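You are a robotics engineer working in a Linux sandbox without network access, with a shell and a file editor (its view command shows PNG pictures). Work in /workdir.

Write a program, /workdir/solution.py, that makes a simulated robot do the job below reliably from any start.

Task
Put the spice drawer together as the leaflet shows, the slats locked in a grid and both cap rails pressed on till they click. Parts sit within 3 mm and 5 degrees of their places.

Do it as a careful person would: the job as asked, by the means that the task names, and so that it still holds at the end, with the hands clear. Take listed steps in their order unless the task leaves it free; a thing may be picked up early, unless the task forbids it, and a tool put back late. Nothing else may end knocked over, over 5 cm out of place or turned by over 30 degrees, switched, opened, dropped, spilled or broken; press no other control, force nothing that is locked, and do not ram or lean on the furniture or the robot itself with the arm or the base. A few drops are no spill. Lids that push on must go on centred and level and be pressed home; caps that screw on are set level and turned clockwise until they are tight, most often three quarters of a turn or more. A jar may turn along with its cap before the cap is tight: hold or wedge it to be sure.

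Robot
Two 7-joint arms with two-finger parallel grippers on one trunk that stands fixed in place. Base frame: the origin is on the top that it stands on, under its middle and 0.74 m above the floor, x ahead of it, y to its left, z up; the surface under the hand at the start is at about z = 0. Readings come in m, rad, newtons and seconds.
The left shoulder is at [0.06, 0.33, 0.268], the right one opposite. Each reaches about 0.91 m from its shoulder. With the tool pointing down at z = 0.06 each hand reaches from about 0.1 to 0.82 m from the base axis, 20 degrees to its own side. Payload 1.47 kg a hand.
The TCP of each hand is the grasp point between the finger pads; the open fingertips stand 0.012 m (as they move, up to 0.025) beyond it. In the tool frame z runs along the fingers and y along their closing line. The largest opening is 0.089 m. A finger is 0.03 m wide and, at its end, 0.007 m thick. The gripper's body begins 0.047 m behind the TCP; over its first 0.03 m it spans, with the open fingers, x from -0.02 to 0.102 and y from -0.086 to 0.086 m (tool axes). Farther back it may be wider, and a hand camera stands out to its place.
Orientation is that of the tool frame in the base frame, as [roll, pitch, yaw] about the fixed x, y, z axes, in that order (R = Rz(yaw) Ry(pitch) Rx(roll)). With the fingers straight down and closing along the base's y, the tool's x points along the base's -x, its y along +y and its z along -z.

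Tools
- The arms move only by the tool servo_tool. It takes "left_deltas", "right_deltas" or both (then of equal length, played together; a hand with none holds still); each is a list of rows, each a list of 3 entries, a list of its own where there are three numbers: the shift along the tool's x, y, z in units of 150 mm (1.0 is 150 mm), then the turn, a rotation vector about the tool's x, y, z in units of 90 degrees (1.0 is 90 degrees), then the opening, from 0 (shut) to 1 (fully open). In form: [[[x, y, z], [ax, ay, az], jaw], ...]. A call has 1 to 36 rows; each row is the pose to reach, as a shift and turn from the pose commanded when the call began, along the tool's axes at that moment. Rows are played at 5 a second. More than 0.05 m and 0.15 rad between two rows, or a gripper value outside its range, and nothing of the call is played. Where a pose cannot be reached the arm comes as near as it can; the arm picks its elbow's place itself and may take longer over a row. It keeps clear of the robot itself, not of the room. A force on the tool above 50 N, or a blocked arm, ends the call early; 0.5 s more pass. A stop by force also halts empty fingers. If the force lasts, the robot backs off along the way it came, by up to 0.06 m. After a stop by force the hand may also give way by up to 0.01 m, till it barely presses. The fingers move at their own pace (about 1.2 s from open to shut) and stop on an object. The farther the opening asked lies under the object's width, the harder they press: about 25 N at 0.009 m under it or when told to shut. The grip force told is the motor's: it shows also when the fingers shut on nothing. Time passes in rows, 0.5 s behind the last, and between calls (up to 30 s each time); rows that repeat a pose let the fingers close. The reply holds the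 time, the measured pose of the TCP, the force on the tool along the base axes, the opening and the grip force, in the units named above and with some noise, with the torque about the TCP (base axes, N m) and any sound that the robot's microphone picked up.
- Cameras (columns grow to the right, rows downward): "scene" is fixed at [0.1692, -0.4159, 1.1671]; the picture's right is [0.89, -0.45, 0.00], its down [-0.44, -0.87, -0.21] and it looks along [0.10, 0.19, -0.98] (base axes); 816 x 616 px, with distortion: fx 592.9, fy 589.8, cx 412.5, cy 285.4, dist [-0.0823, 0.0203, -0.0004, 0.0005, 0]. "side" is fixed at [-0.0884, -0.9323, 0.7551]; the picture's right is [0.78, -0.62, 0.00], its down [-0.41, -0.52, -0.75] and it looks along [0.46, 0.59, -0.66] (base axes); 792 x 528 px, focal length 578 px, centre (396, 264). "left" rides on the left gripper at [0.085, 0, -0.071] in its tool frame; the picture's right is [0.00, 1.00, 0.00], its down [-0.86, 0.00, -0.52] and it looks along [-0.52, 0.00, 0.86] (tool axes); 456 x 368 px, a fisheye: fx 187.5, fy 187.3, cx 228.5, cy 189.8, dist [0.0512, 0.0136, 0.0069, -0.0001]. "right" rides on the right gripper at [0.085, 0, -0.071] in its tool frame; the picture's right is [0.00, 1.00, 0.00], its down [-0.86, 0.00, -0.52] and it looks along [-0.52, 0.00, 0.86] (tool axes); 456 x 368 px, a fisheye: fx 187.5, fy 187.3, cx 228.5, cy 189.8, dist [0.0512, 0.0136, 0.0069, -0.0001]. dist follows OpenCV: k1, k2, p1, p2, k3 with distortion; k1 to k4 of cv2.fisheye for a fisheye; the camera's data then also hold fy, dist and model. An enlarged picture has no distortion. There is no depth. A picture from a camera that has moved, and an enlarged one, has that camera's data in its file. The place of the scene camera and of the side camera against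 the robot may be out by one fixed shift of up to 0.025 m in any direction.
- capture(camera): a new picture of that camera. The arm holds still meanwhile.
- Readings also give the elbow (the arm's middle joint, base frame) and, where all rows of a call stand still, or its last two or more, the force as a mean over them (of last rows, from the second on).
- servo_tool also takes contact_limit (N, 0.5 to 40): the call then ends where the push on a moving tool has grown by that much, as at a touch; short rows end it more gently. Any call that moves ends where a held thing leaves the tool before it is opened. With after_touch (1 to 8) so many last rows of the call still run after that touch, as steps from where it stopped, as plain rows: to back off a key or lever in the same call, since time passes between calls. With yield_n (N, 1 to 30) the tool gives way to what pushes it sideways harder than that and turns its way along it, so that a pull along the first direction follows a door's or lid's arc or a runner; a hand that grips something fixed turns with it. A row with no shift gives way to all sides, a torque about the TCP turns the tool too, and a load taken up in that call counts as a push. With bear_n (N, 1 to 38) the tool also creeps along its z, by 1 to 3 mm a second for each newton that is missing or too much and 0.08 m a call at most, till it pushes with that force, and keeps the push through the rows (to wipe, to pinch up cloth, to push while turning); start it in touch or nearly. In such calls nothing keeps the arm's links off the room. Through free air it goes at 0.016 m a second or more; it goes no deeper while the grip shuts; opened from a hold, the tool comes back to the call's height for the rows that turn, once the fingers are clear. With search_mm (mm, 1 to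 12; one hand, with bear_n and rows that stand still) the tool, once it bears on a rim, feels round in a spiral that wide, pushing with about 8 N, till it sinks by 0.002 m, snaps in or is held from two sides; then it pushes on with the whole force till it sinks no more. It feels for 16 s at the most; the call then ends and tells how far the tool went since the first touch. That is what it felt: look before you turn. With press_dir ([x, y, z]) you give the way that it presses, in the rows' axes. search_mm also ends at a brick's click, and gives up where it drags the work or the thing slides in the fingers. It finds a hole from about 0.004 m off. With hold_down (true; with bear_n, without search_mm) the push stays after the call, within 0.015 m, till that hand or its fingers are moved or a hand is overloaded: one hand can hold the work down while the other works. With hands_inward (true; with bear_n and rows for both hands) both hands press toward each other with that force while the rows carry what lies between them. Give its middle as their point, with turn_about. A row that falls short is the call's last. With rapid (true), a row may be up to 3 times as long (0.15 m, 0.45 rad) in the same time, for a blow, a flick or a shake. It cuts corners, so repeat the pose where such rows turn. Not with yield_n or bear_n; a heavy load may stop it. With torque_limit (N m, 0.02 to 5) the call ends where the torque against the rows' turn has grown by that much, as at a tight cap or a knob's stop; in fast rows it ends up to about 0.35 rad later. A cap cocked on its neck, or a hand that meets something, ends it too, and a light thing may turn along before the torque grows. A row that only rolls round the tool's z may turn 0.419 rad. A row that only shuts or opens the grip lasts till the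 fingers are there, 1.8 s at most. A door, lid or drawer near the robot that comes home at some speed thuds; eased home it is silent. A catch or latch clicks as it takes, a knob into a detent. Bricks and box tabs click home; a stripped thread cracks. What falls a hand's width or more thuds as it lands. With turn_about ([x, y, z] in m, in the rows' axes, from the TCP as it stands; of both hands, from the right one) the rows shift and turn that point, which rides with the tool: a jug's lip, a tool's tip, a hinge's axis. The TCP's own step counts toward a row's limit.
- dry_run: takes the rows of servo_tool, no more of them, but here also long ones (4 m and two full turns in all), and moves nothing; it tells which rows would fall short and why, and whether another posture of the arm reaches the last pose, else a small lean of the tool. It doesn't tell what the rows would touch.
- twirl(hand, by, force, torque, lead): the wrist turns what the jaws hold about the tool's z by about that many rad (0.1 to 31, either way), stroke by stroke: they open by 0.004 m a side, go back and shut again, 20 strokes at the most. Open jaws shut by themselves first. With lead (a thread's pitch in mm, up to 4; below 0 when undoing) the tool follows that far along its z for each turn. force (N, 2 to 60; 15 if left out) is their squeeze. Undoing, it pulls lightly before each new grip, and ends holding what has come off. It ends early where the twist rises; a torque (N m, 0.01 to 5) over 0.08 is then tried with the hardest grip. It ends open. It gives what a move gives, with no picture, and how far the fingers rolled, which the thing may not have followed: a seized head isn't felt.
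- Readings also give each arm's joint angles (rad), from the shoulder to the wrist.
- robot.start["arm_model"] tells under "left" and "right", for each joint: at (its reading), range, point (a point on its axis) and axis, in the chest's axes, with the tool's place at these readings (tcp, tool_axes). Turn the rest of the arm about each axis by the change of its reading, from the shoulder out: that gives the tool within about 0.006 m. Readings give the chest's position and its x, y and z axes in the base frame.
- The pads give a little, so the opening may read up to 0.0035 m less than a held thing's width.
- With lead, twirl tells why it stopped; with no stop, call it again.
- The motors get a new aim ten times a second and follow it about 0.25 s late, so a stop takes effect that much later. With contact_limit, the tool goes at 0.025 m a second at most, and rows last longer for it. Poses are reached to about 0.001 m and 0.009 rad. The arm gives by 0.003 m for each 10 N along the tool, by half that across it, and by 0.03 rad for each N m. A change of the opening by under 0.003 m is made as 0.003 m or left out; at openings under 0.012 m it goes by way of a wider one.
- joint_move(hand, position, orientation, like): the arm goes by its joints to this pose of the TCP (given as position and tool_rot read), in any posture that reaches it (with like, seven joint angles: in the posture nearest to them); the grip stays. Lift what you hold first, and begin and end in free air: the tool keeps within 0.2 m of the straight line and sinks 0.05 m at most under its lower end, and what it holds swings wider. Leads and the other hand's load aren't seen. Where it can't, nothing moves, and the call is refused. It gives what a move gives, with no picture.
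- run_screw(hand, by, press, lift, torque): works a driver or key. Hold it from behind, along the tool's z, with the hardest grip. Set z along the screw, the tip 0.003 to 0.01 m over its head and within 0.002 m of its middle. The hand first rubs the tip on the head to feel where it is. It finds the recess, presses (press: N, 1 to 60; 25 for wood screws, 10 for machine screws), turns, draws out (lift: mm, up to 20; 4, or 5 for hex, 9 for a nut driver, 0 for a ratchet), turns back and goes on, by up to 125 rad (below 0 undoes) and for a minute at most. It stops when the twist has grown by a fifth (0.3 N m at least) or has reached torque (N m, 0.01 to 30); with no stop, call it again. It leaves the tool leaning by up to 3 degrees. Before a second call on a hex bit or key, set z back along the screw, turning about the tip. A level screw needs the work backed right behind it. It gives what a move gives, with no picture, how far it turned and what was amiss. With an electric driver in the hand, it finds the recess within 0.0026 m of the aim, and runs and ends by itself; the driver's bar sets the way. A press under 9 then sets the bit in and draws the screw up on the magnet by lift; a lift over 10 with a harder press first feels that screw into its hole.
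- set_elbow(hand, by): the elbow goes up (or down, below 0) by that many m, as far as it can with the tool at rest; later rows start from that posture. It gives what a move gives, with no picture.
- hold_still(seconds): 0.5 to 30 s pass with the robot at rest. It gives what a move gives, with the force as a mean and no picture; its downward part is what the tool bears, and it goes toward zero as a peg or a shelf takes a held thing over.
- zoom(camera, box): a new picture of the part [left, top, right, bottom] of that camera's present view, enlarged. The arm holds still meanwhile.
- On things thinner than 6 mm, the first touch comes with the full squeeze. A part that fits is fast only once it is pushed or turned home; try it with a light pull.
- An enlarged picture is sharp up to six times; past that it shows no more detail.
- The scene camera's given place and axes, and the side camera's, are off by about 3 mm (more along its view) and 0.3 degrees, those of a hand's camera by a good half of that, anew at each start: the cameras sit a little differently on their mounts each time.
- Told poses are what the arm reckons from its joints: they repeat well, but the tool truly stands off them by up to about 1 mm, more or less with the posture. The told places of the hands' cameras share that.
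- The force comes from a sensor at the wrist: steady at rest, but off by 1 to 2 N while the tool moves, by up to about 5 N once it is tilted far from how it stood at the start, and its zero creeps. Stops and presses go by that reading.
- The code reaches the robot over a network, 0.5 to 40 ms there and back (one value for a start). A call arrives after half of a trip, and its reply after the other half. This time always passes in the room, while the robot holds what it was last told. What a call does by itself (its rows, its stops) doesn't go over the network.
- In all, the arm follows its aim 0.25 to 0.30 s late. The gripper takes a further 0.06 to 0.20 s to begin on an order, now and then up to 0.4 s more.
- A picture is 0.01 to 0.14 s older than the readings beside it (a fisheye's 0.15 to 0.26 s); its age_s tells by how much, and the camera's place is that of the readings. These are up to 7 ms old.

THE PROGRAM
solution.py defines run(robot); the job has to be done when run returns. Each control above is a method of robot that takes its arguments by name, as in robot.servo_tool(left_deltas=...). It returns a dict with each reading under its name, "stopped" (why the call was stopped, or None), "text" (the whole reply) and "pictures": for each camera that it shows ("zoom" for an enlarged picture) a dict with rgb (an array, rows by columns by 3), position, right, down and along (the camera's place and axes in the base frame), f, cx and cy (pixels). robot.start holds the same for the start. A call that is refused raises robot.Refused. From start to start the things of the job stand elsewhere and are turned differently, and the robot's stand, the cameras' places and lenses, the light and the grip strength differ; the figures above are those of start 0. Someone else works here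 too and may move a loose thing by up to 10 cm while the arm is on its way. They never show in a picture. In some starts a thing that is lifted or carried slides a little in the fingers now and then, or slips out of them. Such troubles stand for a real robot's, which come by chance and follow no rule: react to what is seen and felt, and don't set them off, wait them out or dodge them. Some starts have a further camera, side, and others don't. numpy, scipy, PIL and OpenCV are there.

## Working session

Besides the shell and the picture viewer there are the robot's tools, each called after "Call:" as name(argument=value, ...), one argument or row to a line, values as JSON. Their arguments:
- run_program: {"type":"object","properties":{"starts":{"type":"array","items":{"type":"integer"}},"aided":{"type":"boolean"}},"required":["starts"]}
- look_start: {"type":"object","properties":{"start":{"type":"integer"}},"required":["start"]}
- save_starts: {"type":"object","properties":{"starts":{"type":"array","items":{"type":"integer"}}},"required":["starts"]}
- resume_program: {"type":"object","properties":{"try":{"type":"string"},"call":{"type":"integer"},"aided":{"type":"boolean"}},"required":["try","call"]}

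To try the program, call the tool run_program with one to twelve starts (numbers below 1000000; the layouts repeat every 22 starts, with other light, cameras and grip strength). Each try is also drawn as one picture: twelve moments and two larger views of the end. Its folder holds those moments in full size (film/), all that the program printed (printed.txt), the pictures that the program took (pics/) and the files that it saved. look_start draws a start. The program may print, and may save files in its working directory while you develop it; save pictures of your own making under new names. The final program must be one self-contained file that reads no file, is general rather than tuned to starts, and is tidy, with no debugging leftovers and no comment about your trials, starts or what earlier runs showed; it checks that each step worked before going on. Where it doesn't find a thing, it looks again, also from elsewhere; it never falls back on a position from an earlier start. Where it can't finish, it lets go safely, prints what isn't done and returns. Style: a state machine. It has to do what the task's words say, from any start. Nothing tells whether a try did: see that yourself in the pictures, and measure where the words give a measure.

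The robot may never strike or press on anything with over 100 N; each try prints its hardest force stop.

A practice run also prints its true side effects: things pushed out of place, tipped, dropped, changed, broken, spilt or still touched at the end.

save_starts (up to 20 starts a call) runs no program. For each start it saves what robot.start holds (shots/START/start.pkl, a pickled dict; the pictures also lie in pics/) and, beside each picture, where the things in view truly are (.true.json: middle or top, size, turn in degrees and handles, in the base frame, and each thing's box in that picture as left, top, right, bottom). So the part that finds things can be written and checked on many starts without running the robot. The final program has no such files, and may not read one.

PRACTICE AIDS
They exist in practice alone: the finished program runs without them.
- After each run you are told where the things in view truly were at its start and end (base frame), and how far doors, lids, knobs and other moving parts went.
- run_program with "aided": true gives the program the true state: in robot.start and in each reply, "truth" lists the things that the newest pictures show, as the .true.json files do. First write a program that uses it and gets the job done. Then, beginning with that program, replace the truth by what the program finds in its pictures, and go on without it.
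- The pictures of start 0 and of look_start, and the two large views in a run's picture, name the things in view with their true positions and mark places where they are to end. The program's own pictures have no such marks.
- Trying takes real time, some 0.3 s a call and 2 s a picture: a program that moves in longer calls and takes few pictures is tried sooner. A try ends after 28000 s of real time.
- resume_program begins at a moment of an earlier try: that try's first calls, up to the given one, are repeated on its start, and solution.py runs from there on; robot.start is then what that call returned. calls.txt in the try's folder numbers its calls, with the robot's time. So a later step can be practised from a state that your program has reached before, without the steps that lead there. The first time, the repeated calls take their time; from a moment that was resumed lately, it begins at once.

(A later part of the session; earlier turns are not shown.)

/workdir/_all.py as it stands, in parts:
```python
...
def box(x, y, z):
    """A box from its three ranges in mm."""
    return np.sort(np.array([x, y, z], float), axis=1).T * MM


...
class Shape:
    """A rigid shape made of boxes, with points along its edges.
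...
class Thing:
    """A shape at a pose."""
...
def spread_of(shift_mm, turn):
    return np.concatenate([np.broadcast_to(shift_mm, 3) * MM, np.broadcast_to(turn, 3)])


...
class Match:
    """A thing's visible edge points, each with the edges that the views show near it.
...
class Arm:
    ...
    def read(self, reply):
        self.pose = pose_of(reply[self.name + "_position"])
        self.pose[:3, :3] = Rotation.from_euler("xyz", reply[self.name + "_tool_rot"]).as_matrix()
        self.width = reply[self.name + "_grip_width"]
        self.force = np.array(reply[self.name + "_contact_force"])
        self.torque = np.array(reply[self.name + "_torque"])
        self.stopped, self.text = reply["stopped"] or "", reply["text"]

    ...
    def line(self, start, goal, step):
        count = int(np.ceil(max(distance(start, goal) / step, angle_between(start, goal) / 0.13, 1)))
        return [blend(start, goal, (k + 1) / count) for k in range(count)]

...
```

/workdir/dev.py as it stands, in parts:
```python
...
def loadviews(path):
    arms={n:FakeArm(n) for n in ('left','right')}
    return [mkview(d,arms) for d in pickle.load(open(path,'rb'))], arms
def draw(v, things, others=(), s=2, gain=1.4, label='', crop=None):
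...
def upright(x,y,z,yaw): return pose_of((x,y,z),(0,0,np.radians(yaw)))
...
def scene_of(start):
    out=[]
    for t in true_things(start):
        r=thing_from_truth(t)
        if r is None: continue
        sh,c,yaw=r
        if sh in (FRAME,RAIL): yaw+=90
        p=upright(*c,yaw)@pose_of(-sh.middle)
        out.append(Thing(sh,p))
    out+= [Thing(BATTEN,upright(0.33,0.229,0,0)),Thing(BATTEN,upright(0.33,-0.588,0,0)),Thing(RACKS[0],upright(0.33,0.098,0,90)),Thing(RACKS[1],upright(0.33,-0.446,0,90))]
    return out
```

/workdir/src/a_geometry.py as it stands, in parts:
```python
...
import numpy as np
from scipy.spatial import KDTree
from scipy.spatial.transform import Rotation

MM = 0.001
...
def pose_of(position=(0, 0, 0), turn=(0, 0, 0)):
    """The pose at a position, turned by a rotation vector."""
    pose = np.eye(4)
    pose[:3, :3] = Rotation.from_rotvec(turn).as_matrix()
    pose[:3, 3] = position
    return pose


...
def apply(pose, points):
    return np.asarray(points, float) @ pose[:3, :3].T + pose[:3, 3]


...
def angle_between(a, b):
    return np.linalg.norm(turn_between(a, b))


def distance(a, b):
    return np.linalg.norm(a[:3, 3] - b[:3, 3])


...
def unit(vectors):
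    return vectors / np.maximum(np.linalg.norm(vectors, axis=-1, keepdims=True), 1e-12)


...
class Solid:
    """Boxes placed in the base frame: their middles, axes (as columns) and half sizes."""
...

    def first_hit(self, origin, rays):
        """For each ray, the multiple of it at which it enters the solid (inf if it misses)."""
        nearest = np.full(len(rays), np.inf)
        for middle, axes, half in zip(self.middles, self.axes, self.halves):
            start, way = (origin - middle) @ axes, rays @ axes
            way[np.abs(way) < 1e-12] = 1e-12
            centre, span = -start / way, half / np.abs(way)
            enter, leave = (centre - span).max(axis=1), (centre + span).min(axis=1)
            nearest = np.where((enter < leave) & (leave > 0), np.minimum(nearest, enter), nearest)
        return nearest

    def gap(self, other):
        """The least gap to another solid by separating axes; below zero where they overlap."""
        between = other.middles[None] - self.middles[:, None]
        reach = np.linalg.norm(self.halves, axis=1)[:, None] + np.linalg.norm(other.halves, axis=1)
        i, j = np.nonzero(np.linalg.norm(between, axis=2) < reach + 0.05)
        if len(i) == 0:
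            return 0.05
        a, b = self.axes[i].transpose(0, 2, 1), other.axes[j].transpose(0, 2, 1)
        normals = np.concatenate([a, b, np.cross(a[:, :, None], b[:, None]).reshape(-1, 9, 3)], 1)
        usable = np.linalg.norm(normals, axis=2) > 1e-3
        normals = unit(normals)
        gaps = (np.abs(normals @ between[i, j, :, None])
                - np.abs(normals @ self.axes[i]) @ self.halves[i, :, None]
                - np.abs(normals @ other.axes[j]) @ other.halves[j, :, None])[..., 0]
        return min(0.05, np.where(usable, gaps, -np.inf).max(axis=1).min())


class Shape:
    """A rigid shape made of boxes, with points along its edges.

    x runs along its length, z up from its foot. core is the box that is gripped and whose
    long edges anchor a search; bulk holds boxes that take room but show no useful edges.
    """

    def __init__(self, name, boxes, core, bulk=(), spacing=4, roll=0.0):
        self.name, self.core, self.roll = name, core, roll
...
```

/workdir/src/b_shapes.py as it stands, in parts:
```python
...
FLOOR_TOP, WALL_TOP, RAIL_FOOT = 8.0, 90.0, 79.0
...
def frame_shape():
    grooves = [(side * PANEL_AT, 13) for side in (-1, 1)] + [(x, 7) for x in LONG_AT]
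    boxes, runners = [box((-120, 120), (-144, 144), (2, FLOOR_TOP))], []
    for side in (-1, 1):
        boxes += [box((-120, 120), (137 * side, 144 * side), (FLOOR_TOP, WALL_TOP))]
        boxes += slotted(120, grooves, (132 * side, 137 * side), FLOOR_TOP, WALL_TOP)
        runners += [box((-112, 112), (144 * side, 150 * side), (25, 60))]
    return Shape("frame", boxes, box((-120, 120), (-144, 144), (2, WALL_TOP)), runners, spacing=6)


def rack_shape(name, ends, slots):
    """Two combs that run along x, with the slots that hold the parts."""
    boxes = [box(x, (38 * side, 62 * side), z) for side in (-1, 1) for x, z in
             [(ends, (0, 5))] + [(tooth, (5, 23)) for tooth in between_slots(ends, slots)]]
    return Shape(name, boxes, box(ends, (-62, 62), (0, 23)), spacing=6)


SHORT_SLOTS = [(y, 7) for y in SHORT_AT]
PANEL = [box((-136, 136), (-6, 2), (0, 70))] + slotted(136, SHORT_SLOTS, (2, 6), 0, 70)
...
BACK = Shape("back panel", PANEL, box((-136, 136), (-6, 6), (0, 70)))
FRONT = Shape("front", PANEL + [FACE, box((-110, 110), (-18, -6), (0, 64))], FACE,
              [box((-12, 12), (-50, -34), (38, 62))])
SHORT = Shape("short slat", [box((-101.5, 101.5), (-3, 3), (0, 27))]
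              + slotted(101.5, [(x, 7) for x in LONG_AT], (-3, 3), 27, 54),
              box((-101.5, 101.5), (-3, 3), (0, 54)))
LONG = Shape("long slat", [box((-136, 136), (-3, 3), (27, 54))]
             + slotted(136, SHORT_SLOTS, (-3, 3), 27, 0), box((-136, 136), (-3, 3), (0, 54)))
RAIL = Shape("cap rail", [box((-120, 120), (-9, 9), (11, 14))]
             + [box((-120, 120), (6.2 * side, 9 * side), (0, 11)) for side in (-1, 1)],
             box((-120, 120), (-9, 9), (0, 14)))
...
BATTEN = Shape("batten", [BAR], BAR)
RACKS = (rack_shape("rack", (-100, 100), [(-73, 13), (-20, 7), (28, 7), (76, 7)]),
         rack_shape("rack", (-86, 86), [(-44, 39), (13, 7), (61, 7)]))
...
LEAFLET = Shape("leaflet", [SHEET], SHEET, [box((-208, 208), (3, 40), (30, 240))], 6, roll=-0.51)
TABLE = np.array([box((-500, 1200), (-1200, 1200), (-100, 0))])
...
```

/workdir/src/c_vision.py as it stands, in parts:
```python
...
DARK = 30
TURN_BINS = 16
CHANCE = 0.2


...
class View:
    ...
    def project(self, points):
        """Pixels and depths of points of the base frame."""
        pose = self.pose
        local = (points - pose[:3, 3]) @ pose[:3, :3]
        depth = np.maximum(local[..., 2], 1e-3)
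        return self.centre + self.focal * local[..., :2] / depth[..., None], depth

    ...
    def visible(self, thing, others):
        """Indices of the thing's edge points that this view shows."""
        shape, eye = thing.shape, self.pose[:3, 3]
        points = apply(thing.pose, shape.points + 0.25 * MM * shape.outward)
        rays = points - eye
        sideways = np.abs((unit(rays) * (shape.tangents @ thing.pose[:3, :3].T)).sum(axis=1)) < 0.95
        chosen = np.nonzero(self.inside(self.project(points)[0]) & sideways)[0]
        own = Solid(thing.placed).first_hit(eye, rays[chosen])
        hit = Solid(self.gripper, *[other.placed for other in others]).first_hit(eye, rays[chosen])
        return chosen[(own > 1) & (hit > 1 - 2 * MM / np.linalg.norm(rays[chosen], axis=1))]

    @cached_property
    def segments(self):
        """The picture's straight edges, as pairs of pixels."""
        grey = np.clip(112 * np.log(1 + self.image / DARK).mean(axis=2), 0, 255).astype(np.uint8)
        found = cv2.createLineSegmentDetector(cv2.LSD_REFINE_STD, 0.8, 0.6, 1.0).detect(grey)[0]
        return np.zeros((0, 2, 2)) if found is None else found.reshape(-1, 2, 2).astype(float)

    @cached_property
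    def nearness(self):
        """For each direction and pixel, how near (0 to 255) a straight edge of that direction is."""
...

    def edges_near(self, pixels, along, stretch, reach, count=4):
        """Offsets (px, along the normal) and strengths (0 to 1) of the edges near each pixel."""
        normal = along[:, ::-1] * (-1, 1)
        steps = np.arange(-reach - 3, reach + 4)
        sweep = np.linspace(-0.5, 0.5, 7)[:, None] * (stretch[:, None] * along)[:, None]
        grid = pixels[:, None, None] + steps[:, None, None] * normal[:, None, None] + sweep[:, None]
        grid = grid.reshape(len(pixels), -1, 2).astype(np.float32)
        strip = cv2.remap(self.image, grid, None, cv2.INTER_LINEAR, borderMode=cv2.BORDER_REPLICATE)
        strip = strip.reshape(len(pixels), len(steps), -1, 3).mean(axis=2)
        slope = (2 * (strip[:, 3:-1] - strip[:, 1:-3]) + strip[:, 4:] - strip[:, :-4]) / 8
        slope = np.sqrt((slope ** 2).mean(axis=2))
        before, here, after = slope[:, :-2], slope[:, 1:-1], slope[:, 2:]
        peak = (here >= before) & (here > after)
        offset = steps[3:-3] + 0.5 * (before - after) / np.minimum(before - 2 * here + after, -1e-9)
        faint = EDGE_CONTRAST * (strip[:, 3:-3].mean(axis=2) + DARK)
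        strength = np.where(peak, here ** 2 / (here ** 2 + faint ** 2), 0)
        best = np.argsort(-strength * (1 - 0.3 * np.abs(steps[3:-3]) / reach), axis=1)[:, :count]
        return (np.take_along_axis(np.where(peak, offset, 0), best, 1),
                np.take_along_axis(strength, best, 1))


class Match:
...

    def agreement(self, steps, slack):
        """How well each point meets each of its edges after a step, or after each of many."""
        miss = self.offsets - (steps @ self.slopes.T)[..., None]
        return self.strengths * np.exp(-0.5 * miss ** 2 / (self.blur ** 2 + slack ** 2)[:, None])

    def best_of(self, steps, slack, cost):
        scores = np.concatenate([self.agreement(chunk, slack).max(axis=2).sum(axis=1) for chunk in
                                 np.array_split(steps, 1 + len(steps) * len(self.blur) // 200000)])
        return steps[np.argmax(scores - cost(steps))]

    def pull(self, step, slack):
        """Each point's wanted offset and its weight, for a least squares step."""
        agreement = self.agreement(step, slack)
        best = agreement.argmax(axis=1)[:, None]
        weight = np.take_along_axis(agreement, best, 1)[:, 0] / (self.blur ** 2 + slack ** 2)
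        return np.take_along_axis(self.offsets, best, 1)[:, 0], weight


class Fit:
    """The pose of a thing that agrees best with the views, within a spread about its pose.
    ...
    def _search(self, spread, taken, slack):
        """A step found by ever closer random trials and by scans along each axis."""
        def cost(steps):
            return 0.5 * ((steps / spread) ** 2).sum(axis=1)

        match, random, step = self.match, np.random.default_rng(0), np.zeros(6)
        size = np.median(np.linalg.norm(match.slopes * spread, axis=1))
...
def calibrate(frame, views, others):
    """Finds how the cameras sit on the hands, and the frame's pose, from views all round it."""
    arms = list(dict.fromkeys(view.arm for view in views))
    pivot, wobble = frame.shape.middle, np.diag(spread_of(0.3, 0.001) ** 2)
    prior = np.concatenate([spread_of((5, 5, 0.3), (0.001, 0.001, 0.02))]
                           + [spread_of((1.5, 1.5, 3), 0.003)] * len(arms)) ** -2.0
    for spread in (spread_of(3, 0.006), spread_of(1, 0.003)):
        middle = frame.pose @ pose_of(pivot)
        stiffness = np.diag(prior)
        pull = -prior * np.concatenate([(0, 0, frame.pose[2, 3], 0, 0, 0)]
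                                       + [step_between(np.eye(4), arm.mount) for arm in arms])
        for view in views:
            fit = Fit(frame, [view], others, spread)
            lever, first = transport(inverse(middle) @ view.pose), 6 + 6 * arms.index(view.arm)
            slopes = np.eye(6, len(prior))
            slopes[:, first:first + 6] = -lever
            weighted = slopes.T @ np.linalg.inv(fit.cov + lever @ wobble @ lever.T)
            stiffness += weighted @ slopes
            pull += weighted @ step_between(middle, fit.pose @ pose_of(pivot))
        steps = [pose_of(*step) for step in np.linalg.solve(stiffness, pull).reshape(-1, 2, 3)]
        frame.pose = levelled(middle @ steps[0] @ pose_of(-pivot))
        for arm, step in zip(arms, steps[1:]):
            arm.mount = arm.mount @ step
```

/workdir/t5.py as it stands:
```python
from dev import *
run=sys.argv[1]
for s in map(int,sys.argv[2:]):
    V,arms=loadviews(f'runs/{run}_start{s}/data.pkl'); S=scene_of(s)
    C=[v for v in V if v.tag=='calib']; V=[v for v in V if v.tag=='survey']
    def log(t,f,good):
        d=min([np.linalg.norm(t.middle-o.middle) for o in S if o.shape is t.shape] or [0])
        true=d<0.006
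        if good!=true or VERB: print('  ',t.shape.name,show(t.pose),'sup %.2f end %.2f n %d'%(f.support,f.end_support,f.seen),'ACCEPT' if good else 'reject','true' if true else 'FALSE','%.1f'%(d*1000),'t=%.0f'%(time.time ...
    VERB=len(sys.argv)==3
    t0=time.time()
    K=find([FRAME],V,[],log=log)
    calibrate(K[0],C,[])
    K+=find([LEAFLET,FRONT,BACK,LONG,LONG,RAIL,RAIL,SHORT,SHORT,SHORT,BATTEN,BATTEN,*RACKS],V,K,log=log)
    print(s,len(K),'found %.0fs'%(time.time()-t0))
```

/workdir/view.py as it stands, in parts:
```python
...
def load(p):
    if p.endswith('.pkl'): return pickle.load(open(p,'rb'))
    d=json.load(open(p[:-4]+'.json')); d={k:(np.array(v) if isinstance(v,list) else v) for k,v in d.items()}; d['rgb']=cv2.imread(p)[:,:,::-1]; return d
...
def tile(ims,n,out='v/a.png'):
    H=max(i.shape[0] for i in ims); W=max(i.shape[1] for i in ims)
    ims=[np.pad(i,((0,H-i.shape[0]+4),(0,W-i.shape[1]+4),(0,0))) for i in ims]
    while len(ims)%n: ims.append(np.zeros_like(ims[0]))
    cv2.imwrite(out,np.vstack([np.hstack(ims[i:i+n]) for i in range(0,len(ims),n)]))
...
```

```bash
cd /workdir && cat > t6.py <<'EOF'
from dev import *
for s in (0,16):
    V,arms=loadviews(f'runs/012_start{s}/data.pkl'); S=scene_of(s)
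    for n,m in pickle.load(open(f'runs/012_start{s}/mounts.pkl','rb')).items(): arms[n].mount=m
    for hx,hy in ((135,160),(132,156),(138,164)):
        B=box((-hx,hx),(-hy,hy),(0,2)); MAT=Shape("mat",[B],B)
        L=Thing(MAT,upright(0.315,-0.18,0,0)); m=Match(L,V,S,spread_of(3,0.001),np.zeros(3))
        top=MAT.points[m.index,2]>0.001
        for ax,name in ((0,'x'),(1,'y')):
            for sg in (-1,1):
                k=top&(MAT.outward[m.index,ax]==sg)&(np.abs(m.slopes[:,ax])>0.7)
                if k.sum(): print(s,hx,hy,name,sg,k.sum(),np.round(np.percentile(m.offsets[k,0]/m.slopes[k,ax]*1000+sg*(hx,hy)[ax],[10,30,50,70,90]),1))
        break
tile([draw(V[i],[L],S,s=2,gain=1.8) for i in (4,18)],2)
EOF
python t6.py
```

```text
0 135 160 x -1 1201 [-134.3 -133.6 -133.2 -132.9 -132.3]
0 135 160 x 1 1175 [135.  135.8 136.2 136.7 137.7]
0 135 160 y -1 224 [-167.5 -166.5 -165.8 -165.2 -160. ]
0 135 160 y 1 144 [162.3 164.2 164.5 164.8 165.3]
16 135 160 x -1 1206 [-135.8 -135.3 -135.2 -135.  -134.6]
16 135 160 x 1 1162 [133.6 134.1 134.7 135.3 135.9]
16 135 160 y -1 216 [-166.3 -165.5 -165.  -164.4 -163.3]
16 135 160 y 1 149 [161.9 164.2 164.6 164.8 165.2]
```

View /workdir/v/a.png

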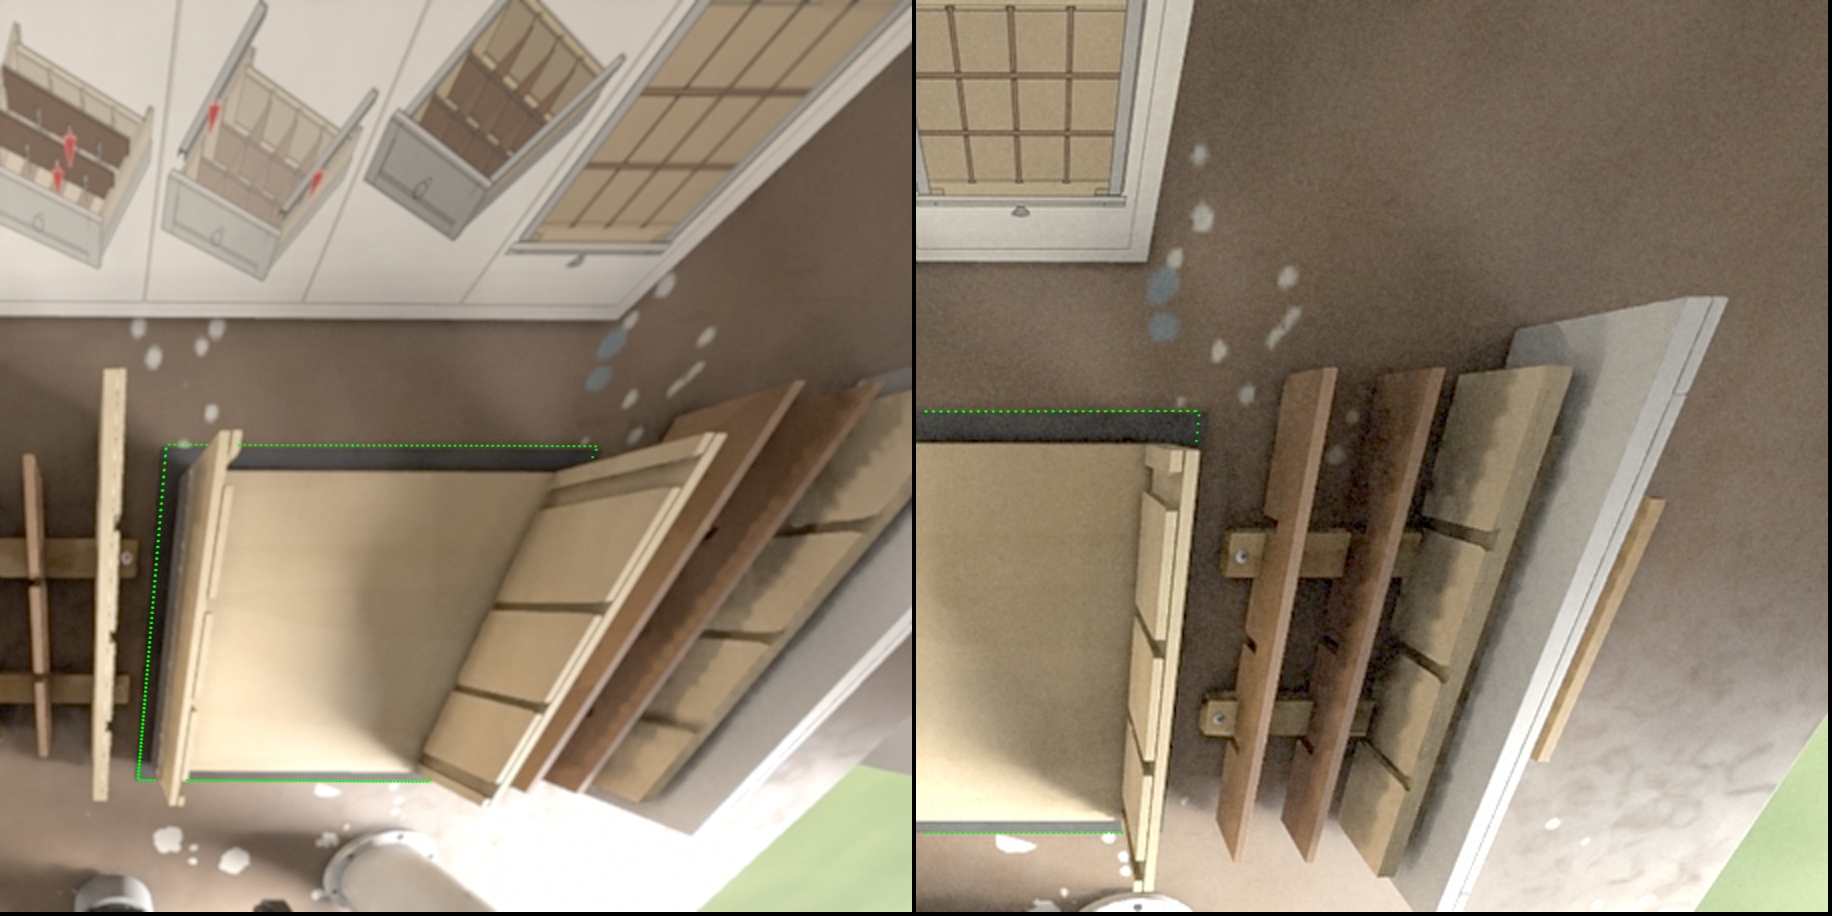

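```bash
cd /workdir && python - <<'EOF'
p='/workdir/src/b_shapes.py'; s=open(p).read()
s=s.replace("boxes, runners = [box((-120, 120), (-144, 144), (2, FLOOR_TOP))], []","boxes = [box((-120, 120), (-144, 144), (2, FLOOR_TOP))]\n    mat_and_runners = [box((-135, 135), (-165, 165), (0, 2))]")
s=s.replace("        runners += ","        mat_and_runners += ").replace("""    return Shape("frame", boxes, box((-120, 120), (-144, 144), (2, WALL_TOP)), runners, spacing=6)""","""    return Shape("frame", boxes, box((-120, 120), (-144, 144), (2, WALL_TOP)), mat_and_runners, 7)""")
open(p,'w').write(s)
p='/workdir/src/a_geometry.py'; s=open(p).read()
i=s.index("    def first_hit"); j=s.index("    def gap(")
s=s[:i]+'''    def first_hit(self, origin, rays):
        """For each ray, the multiple of it at which it enters the solid, and that face's number."""
        towards = self.middles - origin
        clear = (towards ** 2).sum(axis=1) - (self.halves ** 2).sum(axis=1)
        ray, hit = np.nonzero(unit(rays) @ towards.T > np.where(clear > 0, np.sqrt(abs(clear)), -np.inf))
        way = (rays @ self.axes)[hit, ray].T + 1e-12
        centre = np.einsum("ni,nij->jn", towards, self.axes)[:, hit] / way
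        span = self.halves.T[:, hit] / np.abs(way)
        enter, leave = (centre - span).max(axis=0), (centre + span).min(axis=0)
        order = np.nonzero((enter < leave) & (leave > 0))[0]
        order = order[np.argsort(-enter[order])]
        nearest, faces = np.full(len(rays), np.inf), np.full(len(rays), -1)
        nearest[ray[order]] = enter[order]
        faces[ray[order]] = 3 * hit[order] + (centre - span)[:, order].argmax(axis=0)
        return nearest, faces

'''+s[j:]
s=s.replace("from scipy.spatial import KDTree\n","")
s=s.replace('''class Shape:''','''def solid_of(things, *more):
    return Solid(*[thing.placed for thing in things], *more)


class Shape:''')
open(p,'w').write(s)
p='/workdir/src/c_vision.py'; s=open(p).read()
i=s.index("    @cached_property\n    def nearness"); j=s.index("    def edges_near")
s=s[:i]+s[j:]
i=s.index("        own = Solid(thing"); j=s.index("    @cached_property\n    def segments")
s=s[:i]+'''        chosen = chosen[Solid(thing.placed).first_hit(eye, rays[chosen])[0] > 1]
        hit = solid_of(others, self.gripper).first_hit(eye, rays[chosen])[0]
        return chosen[hit > 1 - 2 * MM / np.linalg.norm(rays[chosen], axis=1)]

'''+s[j:]
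s=s.replace("TURN_BINS = 16\nCHANCE = 0.2\n","")
s=s.replace('''        return np.zeros((0, 2, 2)) if found is None else found.reshape(-1, 2, 2).astype(float)
''','''        found = np.zeros((0, 2, 2)) if found is None else found.reshape(-1, 2, 2).astype(float)
        return found[np.linalg.norm(found[:, 1] - found[:, 0], axis=1) > 7]
''')
open(p,'w').write(s)
EOF
cat > src/d_search.py <<'EOF'


# ---------------------------------------------------------------- finding things

TURN_BINS = 16
CHANCE = 0.15


class Sketch:
    """The straight edges of a view that neither the known things nor their print account for."""

    def __init__(self, view, known):
        self.view, self.pose = view, view.pose.astype(np.float32)
        starts, ways = view.segments[:, 0], view.segments[:, 1] - view.segments[:, 0]
        probes = starts[:, None] + np.linspace(0.15, 0.85, 4)[:, None] * ways[:, None]
        aside = 2.5 * unit(ways)[:, None, ::-1] * (-1, 1)
        rays = view.rays(np.array([probes - aside, probes, probes + aside])).reshape(-1, 3)
        printed = [thing for thing in known if thing.shape is LEAFLET]
        solid = Solid(view.gripper, *[thing.placed for thing in printed + known])
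        faces = solid.first_hit(view.pose[:3, 3], rays)[1].reshape(3, len(starts), 4)
        busy = 3 * (len(view.gripper[1]) + len(printed) * len(LEAFLET.boxes))
        taken = (faces != faces[1]).any(axis=0) | ((faces[1] >= 0) & (faces[1] < busy))
        self.free = taken.mean(axis=1) < 0.7
        self.nearness = np.zeros((TURN_BINS, *view.image.shape[:2]), np.uint8)
        turns = np.floor(np.arctan2(ways[:, 1], ways[:, 0]) * TURN_BINS / PI - 0.5).astype(int)
        for number, layer in enumerate(self.nearness):
            chosen = view.segments[self.free & ((number - turns) % TURN_BINS < 2)]
            for level, thickness in ((110, 4), (255, 2)):
                cv2.polylines(layer, list(np.round(16 * chosen).astype(np.int32)), False, level,
                              thickness, cv2.LINE_8, 4)

    def evidence(self, points, tangents):
        """How much this sketch speaks for (above 0) or against an edge at each point."""
        view, turn = self.view, self.pose[:3, :3]
        local = turn.T @ (points - self.pose[:3, 3]).reshape(-1, 3).T
        u, v = local[:2] / np.maximum(local[2], 1e-3)
        column, row = (view.focal * w + float(c + 0.5) for w, c in zip((u, v), view.centre))
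        inside = np.nonzero((column > 2) & (column < view.size[0] - 2)
                            & (row > 2) & (row < view.size[1] - 2))[0]
        way = turn.T @ np.broadcast_to(tangents, points.shape).reshape(-1, 3)[inside].T
        angle = np.arctan2(way[1] - v[inside] * way[2], way[0] - u[inside] * way[2])
        result = np.zeros(len(u), np.float32)
        result[inside] = self.nearness[np.floor(angle * TURN_BINS / PI).astype(int) % TURN_BINS,
                                       row[inside].astype(int), column[inside].astype(int)] / 255 - CHANCE
        return result.reshape(points.shape[:-1])


def lines_in_space(sketches, sloping):
    """The edges that several sketches agree on, best first: (ends, sketch's and segment's number)."""
    rises = np.arange(-0.45, 0.46, 0.025) if sloping else np.zeros(1)
    height, rise = (grid.ravel() for grid in np.meshgrid(np.arange(0, 0.125, 0.003), rises))
    shares, found = np.linspace(0.05, 0.95, 6)[:, None], []
    for number, sketch in enumerate(sketches):
        eye, rays = sketch.pose[:3, 3], sketch.view.rays(sketch.view.segments)
        rays = rays / np.maximum(-rays[..., 2:], 1e-3)
        lengths = (eye[2] - 0.05) * np.linalg.norm(rays[:, 1] - rays[:, 0], axis=1)
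        chosen = np.nonzero(sketch.free & (lengths > 0.04) & (np.abs(rays).max(axis=(1, 2)) < 2))[0]
        for k in chosen:
            levels = height[:, None] + rise[:, None] * lengths[k] * (-0.5, 0.5)
            ends = eye + rays[k] * (eye[2] - levels[levels.min(axis=1) > -0.003, :, None])
            ways = (ends[:, 1:] - ends[:, :1]).astype(np.float32)
            points = (ends[:, :1] + shares * ways).astype(np.float32)
            scores = sum(other.evidence(points, ways).mean(axis=1)
                         for other in sketches if other is not sketch)
            for _ in range(2):
                best = np.argmax(scores)
                if scores[best] > 0.7:
                    found.append((scores[best] * lengths[k], ends[best], number, k))
                scores[np.abs(ends[:, :, 2] - ends[best, :, 2]).max(axis=1) < 0.012] = 0
    return [entry[1:] for entry in sorted(found, key=lambda entry: -entry[0])]


def distinct(lines):
    """The lines without those that lie along an earlier one."""
    kept = np.zeros((0, 2, 3))
    for ends in lines:
        offsets = ends - kept.mean(axis=1)[:, None]
        aside = np.linalg.norm(np.cross(offsets, unit(kept[:, 1:] - kept[:, :1])), axis=2)
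        if not ((aside.max(axis=1) < 0.002) & (np.linalg.norm(offsets.mean(axis=1), axis=1) < 0.08)).any():
            kept = np.concatenate([kept, ends[None]])
    return kept


def rough_scores(shape, index, poses, sketches):
    """For each pose, how well the sketches bear out some of the shape's edge points."""
    poses, scores = poses.astype(np.float32), np.zeros(len(poses))
    own, turns = shape.points[index].astype(np.float32), poses[:, :3, :3].transpose(0, 2, 1)
    points, tangents = own @ turns + poses[:, None, :3, 3], shape.tangents[index].astype(np.float32) @ turns
    for sketch in sketches:
        eyes = np.einsum("nij,nj->ni", turns, sketch.pose[:3, 3] - poses[:, :3, 3])
        fronts = sum((eyes[:, None, k] - own[:, k]) * shape.outward[index, k] > 0 for k in range(3))
        facing = fronts > np.where(shape.convex[index], 0, 1)
        scores += (sketch.evidence(points, tangents) * facing).sum(axis=1)
    return scores


def candidates(shape, lines, sketches, any_way_up):
    """Poses, the likeliest first, at which a long edge of the shape's core lies on a line."""
    rolls = np.arange(0, 2 * PI, PI / 45) if any_way_up else [shape.roll]
    edges = np.array([pose_of(turn=(0, 0, flip)) @ pose_of(turn=(roll, 0, 0)) @ pose_of((0, -y, -z))
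                      for flip in (0, PI) for roll in rolls
                      for y in shape.core[:, 1] for z in shape.core[:, 2]])
    section = np.unique(shape.corners[:, 1:], axis=0)
    waist = np.nonzero((shape.tangents[:, 0] == 1) & (np.abs(shape.points[:, 0] - 0.016) < 0.007))[0]
    starts = []
    for start, end in lines:
        way, spare = unit(end - start), np.ptp(shape.core[:, 0]) + 0.01 - np.linalg.norm(end - start)
        poses = (pose_of((start + end) / 2, (0, 0, np.arctan2(way[1], way[0])))
                 @ pose_of(turn=(0, -np.arcsin(way[2]), 0)) @ edges)
        feet = (poses[:, 2, 1:3] @ section.T).min(axis=1) + poses[:, 2, 3]
        poses = poses[(feet > -0.006) & (any_way_up | (feet < 0.012))]
        if len(poses) and spare > 0:
            scores = rough_scores(shape, waist, poses, sketches)
            starts += [(scores[k], poses[k], spare / 2) for k in np.argsort(-scores)[:8]]
    slid = [np.zeros((0, 4, 4))]
    for _, pose, spare in sorted(starts, key=lambda entry: -entry[0])[:80]:
        slides = np.linspace(-spare, spare, 1 + int(spare / 0.002))
        slid.append(pose + slides[:, None, None] * np.outer(pose[:, 0], (0, 0, 0, 1)))
    slid, sample = np.concatenate(slid), np.random.default_rng(0).permutation(len(shape.points))[:120]
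    return slid[np.argsort(-rough_scores(shape, sample, slid, sketches))]


def believable(thing, fit, known):
    """Whether the views bear a thing out, and it neither floats nor sticks in another."""
    solid, foot = solid_of([thing]), apply(thing.pose, thing.shape.corners)[:, 2].min()
    firm = [other for other in known if other.shape not in RACKS and thing.shape not in RACKS]
    may_be_racked = thing.shape in (BACK, FRONT, SHORT, LONG) and foot < 0.028
    return (fit.seen > 60 and fit.support > 0.42 and fit.end_support > 0.33
            and solid.gap(solid_of(firm, (np.eye(4), TABLE))) > -0.004
            and (may_be_racked or solid.gap(solid_of(known, (np.eye(4), TABLE))) < 0.004))


def find(shapes, views, known, any_way_up=False, log=None):
    """Those of the shapes that the views show beside the known things; put big ones first."""
    sketches, found = [Sketch(view, known) for view in views], []
    lines = lines_in_space(sketches, any_way_up)
    for shape in shapes:
        free = distinct(ends for ends, number, k in lines if sketches[number].free[k])
        tried = []
        for pose in candidates(shape, free[:200], sketches, any_way_up)[:400]:
            if any(distance(pose, old) < 0.008 and angle_between(pose, old) < 0.1 for old in tried):
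                continue
            tried.append(pose)
            fit = Fit(Thing(shape, pose), views, known + found,
                      spread_of(2.5, (0.05 if any_way_up else 0.015, 0.01, 0.01)))
            thing = Thing(shape, fit.pose)
            if log: log(thing, fit, believable(thing, fit, known + found))
            if believable(thing, fit, known + found):
                found.append(thing)
                sketches = [Sketch(view, known + found) for view in views]
                break
            if len(tried) == 5:
                break
    return found
EOF
python -m cProfile -s tottime t5.py 012 16 | head -48 | cut -c1-150
```

```text
   frame (314.1 -179.3 1.6 | -0.09 -0.15 -179.90) sup 0.55 end 0.55 n 3824 ACCEPT true 1.2 t=5
   leaflet (512.2 -97.2 3.7 | -29.50 -0.09 -89.98) sup 0.65 end 0.72 n 734 ACCEPT true 0.0 t=13
   front (329.4 -476.0 5.1 | -0.15 -0.05 -0.00) sup 0.63 end 0.55 n 3571 ACCEPT true 1.3 t=15
   back panel (327.8 23.3 5.6 | 1.22 -0.01 179.74) sup 0.70 end 0.62 n 2053 ACCEPT true 1.1 t=17
   long slat (329.7 -384.6 5.1 | 0.61 0.02 -0.02) sup 0.71 end 0.57 n 1752 ACCEPT true 0.4 t=19
   long slat (329.6 -433.1 5.2 | 0.14 -0.09 179.92) sup 0.72 end 0.51 n 1594 ACCEPT true 0.4 t=21
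   cap rail (334.2 248.9 -0.7 | 1.19 0.23 -3.37) sup 0.59 end 0.67 n 1201 ACCEPT true 0.8 t=23
   cap rail (310.0 -557.0 -0.1 | 1.18 -0.09 1.04) sup 0.76 end 0.67 n 727 ACCEPT true 0.2 t=24
   short slat (330.0 77.9 5.0 | 0.69 -0.10 -0.08) sup 0.58 end 0.54 n 1480 ACCEPT true 0.4 t=26
   short slat (330.0 173.3 5.8 | 0.06 0.07 -0.07) sup 0.57 end 0.54 n 1528 ACCEPT true 1.1 t=28
   short slat (330.0 125.3 5.6 | 0.26 -0.06 179.93) sup 0.62 end 0.59 n 1373 ACCEPT true 0.8 t=30
   batten (328.8 -590.3 0.9 | 1.01 0.03 -179.91) sup 0.80 end 0.55 n 616 ACCEPT true 2.6 t=31
   batten (430.9 -102.9 -10.6 | -0.01 0.20 -89.97) sup 0.40 end 0.18 n 556 reject FALSE 347.1 t=33
   batten (430.9 -94.6 -10.4 | 0.01 0.19 -89.95) sup 0.40 end 0.23 n 528 reject FALSE 339.2 t=33
   batten (329.8 229.8 0.2 | -1.70 0.22 179.77) sup 0.76 end 0.61 n 643 ACCEPT true 0.6 t=33
   rack (204.6 -844.8 4.3 | -0.10 -0.11 -0.31) sup 0.19 end 0.12 n 1366 reject FALSE 951.1 t=35
   rack (197.1 -845.0 4.1 | -0.13 -0.01 -0.31) sup 0.19 end 0.12 n 1356 reject FALSE 952.3 t=35
   rack (212.7 -845.0 4.0 | -0.03 0.06 179.60) sup 0.19 end 0.13 n 1356 reject FALSE 950.3 t=36
   rack (177.7 -845.0 4.0 | -0.05 -0.08 -0.25) sup 0.18 end 0.11 n 1337 reject FALSE 955.2 t=36
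   rack (-8.9 -8.6 5.2 | -0.10 -0.15 -98.77) sup 0.19 end 0.15 n 846 reject FALSE 355.3 t=36
   rack (196.8 -845.4 3.7 | -0.00 0.04 -0.26) sup 0.19 end 0.12 n 1175 reject FALSE 421.0 t=38
   rack (-3.1 75.3 2.7 | -0.38 0.09 88.62) sup 0.20 end 0.16 n 779 reject FALSE 618.7 t=38
   rack (185.7 -846.0 3.0 | 0.15 0.04 -0.02) sup 0.18 end 0.11 n 1173 reject FALSE 425.2 t=38
   rack (-5.3 53.6 -1.1 | 0.09 0.11 82.94) sup 0.23 end 0.15 n 806 reject FALSE 601.7 t=39
   rack (574.0 -81.0 1.4 | -0.91 0.23 89.75) sup 0.40 end 0.14 n 607 reject FALSE 439.0 t=39
16 13 found 39s
         5373842 function calls (5358626 primitive calls) in 40.330 seconds

   Ordered by: internal time

   ncalls  tottime  percall  cumtime  percall filename:lineno(function)
    51572    8.647    0.000   11.261    0.000 _all.py:521(evidence)
   187739    6.179    0.000    6.179    0.000 {method 'reduce' of 'numpy.ufunc' objects}
     1535    5.306    0.003    5.306    0.003 _all.py:394(agreement)
     2736    2.670    0.001    4.098    0.001 _all.py:97(first_hit)
    80768    2.566    0.000    2.566    0.000 _all.py:580(<genexpr>)
     1262    1.180    0.001   12.792    0.010 _all.py:573(rough_scores)
   154716    0.880    0.000    0.880    0.000 _all.py:526(<genexpr>)
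    22284    0.797    0.000    7.227    0.000 {built-in method builtins.sum}
    67488    0.637    0.000    0.920    0.000 _stride_tricks_impl.py:340(_broadcast_to)
      564    0.621    0.001    1.641    0.003 _all.py:340(edges_near)
   196403    0.554    0.000    0.554    0.000 {method 'astype' of 'numpy.ndarray' objects}
    69458    0.529    0.000    2.018    0.000 _methods.py:117(_mean)
    58377    0.513    0.000    0.513    0.000 {method 'nonzero' of 'numpy.ndarray' objects}
       16    0.457    0.029    0.457    0.029 {method 'detect' of 'cv2.LineSegmentDetector' objects}
    10715    0.413    0.000    0.972    0.000 numeric.py:1556(cross)
     7680    0.371    0.000    0.371    0.000 {polylines}
       15    0.367    0.024    2.724    0.182 _all.py:562(distinct)
```

```bash
cd /workdir && python - <<'EOF'
p='/workdir/src/d_search.py'; s=open(p).read()
i=s.index("def lines_in_space"); j=s.index("def distinct")
s=s[:i]+'''def lines_in_space(sketches, sloping):
    """The edges that several sketches agree on, best first: (ends, sketch's and segment's number)."""
    rises = np.arange(-0.45, 0.46, 0.025) if sloping else np.zeros(1)
    height, rise = (grid.ravel() for grid in np.meshgrid(np.arange(0, 0.125, 0.003), rises))
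    shares, found = np.linspace(0.05, 0.95, 6, dtype=np.float32)[:, None], []
    for number, sketch in enumerate(sketches):
        eye, rays = sketch.pose[:3, 3], sketch.view.rays(sketch.view.segments)
        rays = rays / np.maximum(-rays[..., 2:], 1e-3)
        flat = eye + rays * (eye[2] - 0.04)
        lengths = np.linalg.norm(flat[:, 1] - flat[:, 0], axis=1)
        chosen = np.nonzero(sketch.free & (lengths > (0.04 if sloping else 0.025))
                            & within_reach(flat.mean(axis=1)))[0]
        for batch in np.array_split(chosen, 1 + len(chosen) * len(height) // 10000):
            levels = height[:, None] + rise[:, None] * lengths[batch, None, None] * (-0.5, 0.5)
            ends = (eye + rays[batch, None] * (eye[2] - levels[..., None])).astype(np.float32)
            ways = ends[:, :, 1:] - ends[:, :, :1]
            points = ends[:, :, :1] + shares * ways
            scores = sum(other.evidence(points, ways) for other in sketches if other is not sketch)
            scores = np.where(levels.min(axis=2) > -0.003, scores.mean(axis=2), 0)
            for k, score, level, end in zip(batch, scores, levels, ends):
                for _ in range(2):
                    best = np.argmax(score)
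                    if score[best] > 0.7:
                        found.append((score[best] * lengths[k], end[best].astype(float), number, k))
                    score[np.abs(level - level[best]).max(axis=1) < 0.012] = 0
    return [entry[1:] for entry in sorted(found, key=lambda entry: -entry[0])]


'''+s[j:]
s=s.replace('''class Sketch:''','''def within_reach(points):
    return ((points[..., :2] > WORKSPACE[0]) & (points[..., :2] < WORKSPACE[1])).all(axis=-1)


class Sketch:''').replace("CHANCE = 0.15\n","CHANCE = 0.15\nWORKSPACE = np.array([(0.02, -0.8), (0.72, 0.55)])\n")
i=s.index("    starts = []\n"); j=s.index("    slid, sample =")
s=s[:i]+'''    starts, spares = [np.zeros((0, 4, 4))], []
    for start, end in lines:
        way, spare = unit(end - start), np.ptp(shape.core[:, 0]) + 0.01 - np.linalg.norm(end - start)
        poses = (pose_of((start + end) / 2, (0, 0, np.arctan2(way[1], way[0])))
                 @ pose_of(turn=(0, -np.arcsin(way[2]), 0)) @ edges)
        feet = (poses[:, 2, 1:3] @ section.T).min(axis=1) + poses[:, 2, 3]
        starts.append(poses[(feet > -0.006) & (any_way_up | (feet < 0.012)) & (spare > 0)])
        if len(starts[-1]) > 16:
            starts[-1] = starts[-1][np.argsort(-rough_scores(shape, waist, starts[-1], sketches))[:8]]
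        spares += [spare / 2] * len(starts[-1])
    starts, slid = np.concatenate(starts), [np.zeros((0, 4, 4))]
    for k in np.argsort(-rough_scores(shape, waist, starts, sketches))[:80]:
        slides = np.linspace(-spares[k], spares[k], 1 + int(spares[k] / 0.002))
        slid.append(starts[k] + slides[:, None, None] * np.outer(starts[k, :, 0], (0, 0, 0, 1)))
'''+s[j:]
s=s.replace('''        eyes = np.einsum("nij,nj->ni", turns, sketch.pose[:3, 3] - poses[:, :3, 3])
        fronts = sum((eyes[:, None, k] - own[:, k]) * shape.outward[index, k] > 0 for k in range(3))
        facing = fronts > np.where(shape.convex[index], 0, 1)
        scores += (sketch.evidence(points, tangents) * facing).sum(axis=1)
''','''        near = np.nonzero(sketch.view.inside(sketch.view.project(poses[:, :3, 3])[0], -100))[0]
        eyes = np.einsum("nij,nj->ni", turns[near], sketch.pose[:3, 3] - poses[near, :3, 3])
        fronts = sum((eyes[:, None, k] - own[:, k]) * outward[k] > 0 for k in range(3))
        facing = fronts > np.where(shape.convex[index], 0, 1)
        scores[near] += (sketch.evidence(points[near], tangents[near]) * facing).sum(axis=1)
''').replace("    for sketch in sketches:\n        near","    outward = shape.outward[index].T.astype(np.float32)\n    for sketch in sketches:\n        near")
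s=s.replace('''        free = distinct(ends for ends, number, k in lines if sketches[number].free[k])
''','''        free = distinct([ends for ends, number, k in lines if sketches[number].free[k]][:600])
''').replace("free[:200]","free")
open(p,'w').write(s)
p='/workdir/src/c_vision.py'; s=open(p).read()
i=s.index("    def best_of"); j=s.index("    def pull")
s=s[:i]+'''    def best_of(self, steps, slack, spread):
        """The step, of many, that a sample of the points agrees with best."""
        stride = 1 + len(self.blur) // 500
        moves = (steps @ self.slopes[::stride].T).astype(np.float32)
        blur = (2 * (self.blur[::stride] ** 2 + slack ** 2)).astype(np.float32)
        agreement = np.zeros_like(moves)
        for offsets, strengths in zip(*(a[::stride].T.astype(np.float32)
                                        for a in (self.offsets, self.strengths))):
            np.maximum(agreement, strengths / (1 + (offsets - moves) ** 2 / blur / 2) ** 2, out=agreement)
        return steps[np.argmax(stride * agreement.sum(axis=1) - 0.5 * ((steps / spread) ** 2).sum(axis=1))]

'''+s[j:]
s=s.replace('''        def cost(steps):
            return 0.5 * ((steps / spread) ** 2).sum(axis=1)

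''','').replace(", cost)",", spread)")
s=s.replace('''    def agreement(self, steps, slack):
        """How well each point meets each of its edges after a step, or after each of many."""
        miss = self.offsets - (steps @ self.slopes.T)[..., None]''','''    def agreement(self, step, slack):
        """How well each point meets each of its edges after a step."""
        miss = self.offsets - (self.slopes @ step)[:, None]''')
open(p,'w').write(s)
EOF
python t5.py 012 0 3 8 16 19 21 | cut -c1-150
```

```text
   leaflet (495.0 -130.2 5.2 | -30.08 0.09 -92.78) sup 0.67 end 0.72 n 818 reject true 0.0 t=6
   leaflet (495.4 -117.1 6.5 | -29.09 -0.39 -92.84) sup 0.51 end 0.31 n 802 reject true 0.0 t=6
   leaflet (495.6 -115.6 5.7 | -30.02 0.11 -92.76) sup 0.53 end 0.37 n 801 reject true 0.0 t=6
   leaflet (495.0 -130.2 5.2 | -30.05 0.11 -92.78) sup 0.67 end 0.72 n 818 reject true 0.0 t=6
   leaflet (496.9 -89.2 5.4 | -29.68 0.31 -92.74) sup 0.48 end 0.31 n 802 reject true 0.0 t=7
0 8 found 24s
   leaflet (517.1 -164.7 9.7 | -29.71 0.22 -88.51) sup 0.59 end 0.56 n 782 reject true 0.0 t=6
   leaflet (517.1 -164.8 9.7 | -29.70 0.27 -88.51) sup 0.58 end 0.55 n 781 reject true 0.0 t=6
   leaflet (517.1 -164.7 9.7 | -30.01 0.24 -88.51) sup 0.58 end 0.55 n 781 reject true 0.0 t=7
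   leaflet (516.7 -150.2 10.0 | -29.55 0.36 -88.50) sup 0.47 end 0.27 n 767 reject true 0.0 t=7
   leaflet (513.3 -151.5 2.2 | -29.51 -0.42 -88.91) sup 0.45 end 0.27 n 810 reject true 0.0 t=7
3 11 found 22s
8 13 found 20s
16 13 found 21s
   rack (330.3 145.4 -1.6 | -0.21 0.02 89.92) sup 0.44 end 0.36 n 1184 ACCEPT FALSE 47.5 t=19
19 14 found 20s
21 12 found 22s
```

```bash
cd /workdir && python - <<'EOF'
p='/workdir/src/b_shapes.py'; s=open(p).read()
i=s.index("def rack_shape"); j=s.index("SHORT_SLOTS =")
s=s[:i]+'''def rack_shape(low, high):
    """The two combs that hold a part upright, in the part's axes; low and high are its faces."""
    pieces = [((low - 21, high + 21), (-5, 0)), ((low - 21, low - 0.5), (0, 18)),
              ((high + 0.5, high + 21), (0, 18))]
    boxes = [box((38 * side, 62 * side), y, z) for side in (-1, 1) for y, z in pieces]
    return Shape("rack", boxes, boxes[0])


'''+s[j:]
i=s.index("RACKS = ("); j=s.index("SHEET = ")
s=s[:i]+'''RACKS = {BACK: rack_shape(-6, 6), FRONT: rack_shape(-34, 6), SHORT: rack_shape(-3, 3),
         LONG: rack_shape(-3, 3)}
'''+s[j:]
open(p,'w').write(s)
p='/workdir/src/d_search.py'; s=open(p).read()
i=s.index("    solid, foot = "); j=s.index("def find(")
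s=s[:i]+'''    gap = solid_of([thing]).gap(solid_of(known, (np.eye(4), TABLE)))
    return (fit.seen > 60 and fit.support > 0.42 and fit.end_support > 0.33
            and -0.004 < gap < (0.004 if thing.shape in (RAIL, BATTEN) else 0.012))


'''+s[j:]
open(p,'w').write(s)
p='/workdir/dev.py'; s=open(p).read()
s=s.replace(",Thing(RACKS[0],upright(0.33,0.098,0,90)),Thing(RACKS[1],upright(0.33,-0.446,0,90))]","]\n    out+=[Thing(RACKS[t.shape],t.pose) for t in out if t.shape in RACKS and t.pose[2,3]>0.003]").replace("0.33,-0.588","0.33,-0.590")
open(p,'w').write(s)
EOF
sed -i 's/,\*RACKS\]/]/' t5.py; python t5.py 012 0 | cut -c1-130;  python t5.py 012 3 21 | cut -c1-130
```

```text
   frame (315.2 -182.5 -2.4 | -0.26 -0.24 -179.88) sup 0.57 end 0.60 n 3866 ACCEPT true 4.4 t=5
   leaflet (495.0 -130.2 5.2 | -30.08 0.09 -92.78) sup 0.67 end 0.72 n 818 ACCEPT true 0.0 t=12
   front (331.1 -477.0 4.2 | -0.34 -0.16 0.13) sup 0.61 end 0.52 n 3607 ACCEPT true 1.2 t=15
   back panel (330.9 23.8 5.0 | 0.73 0.19 -179.91) sup 0.68 end 0.62 n 2056 ACCEPT true 1.1 t=17
   long slat (330.8 -385.3 4.2 | 0.60 -0.16 0.13) sup 0.66 end 0.52 n 1752 ACCEPT true 1.3 t=20
   long slat (331.2 -433.6 4.3 | 0.10 -0.09 0.07) sup 0.69 end 0.53 n 1609 ACCEPT true 1.5 t=22
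   cap rail (391.1 282.3 -2.3 | 2.32 0.34 -17.86) sup 0.60 end 0.57 n 1028 ACCEPT true 2.6 t=24
   cap rail (360.5 -682.5 -1.8 | 0.92 -0.14 0.87) sup 0.74 end 0.73 n 929 ACCEPT true 1.9 t=26
   short slat (331.1 77.6 4.4 | 0.28 -0.23 0.11) sup 0.62 end 0.57 n 1482 ACCEPT true 1.2 t=27
   short slat (330.8 173.5 4.4 | 0.10 -0.27 0.22) sup 0.56 end 0.57 n 1553 ACCEPT true 1.0 t=29
   short slat (330.9 125.4 4.7 | -0.25 -0.30 0.11) sup 0.62 end 0.60 n 1373 ACCEPT true 1.0 t=30
   batten (330.9 230.3 -0.5 | -1.85 0.11 -179.88) sup 0.80 end 0.65 n 674 ACCEPT true 1.4 t=31
   batten (330.3 -591.2 -0.3 | 0.81 0.17 -179.87) sup 0.77 end 0.70 n 617 ACCEPT true 1.2 t=33
0 13 found 34s
3 13 found 32s
21 12 found 38s
```

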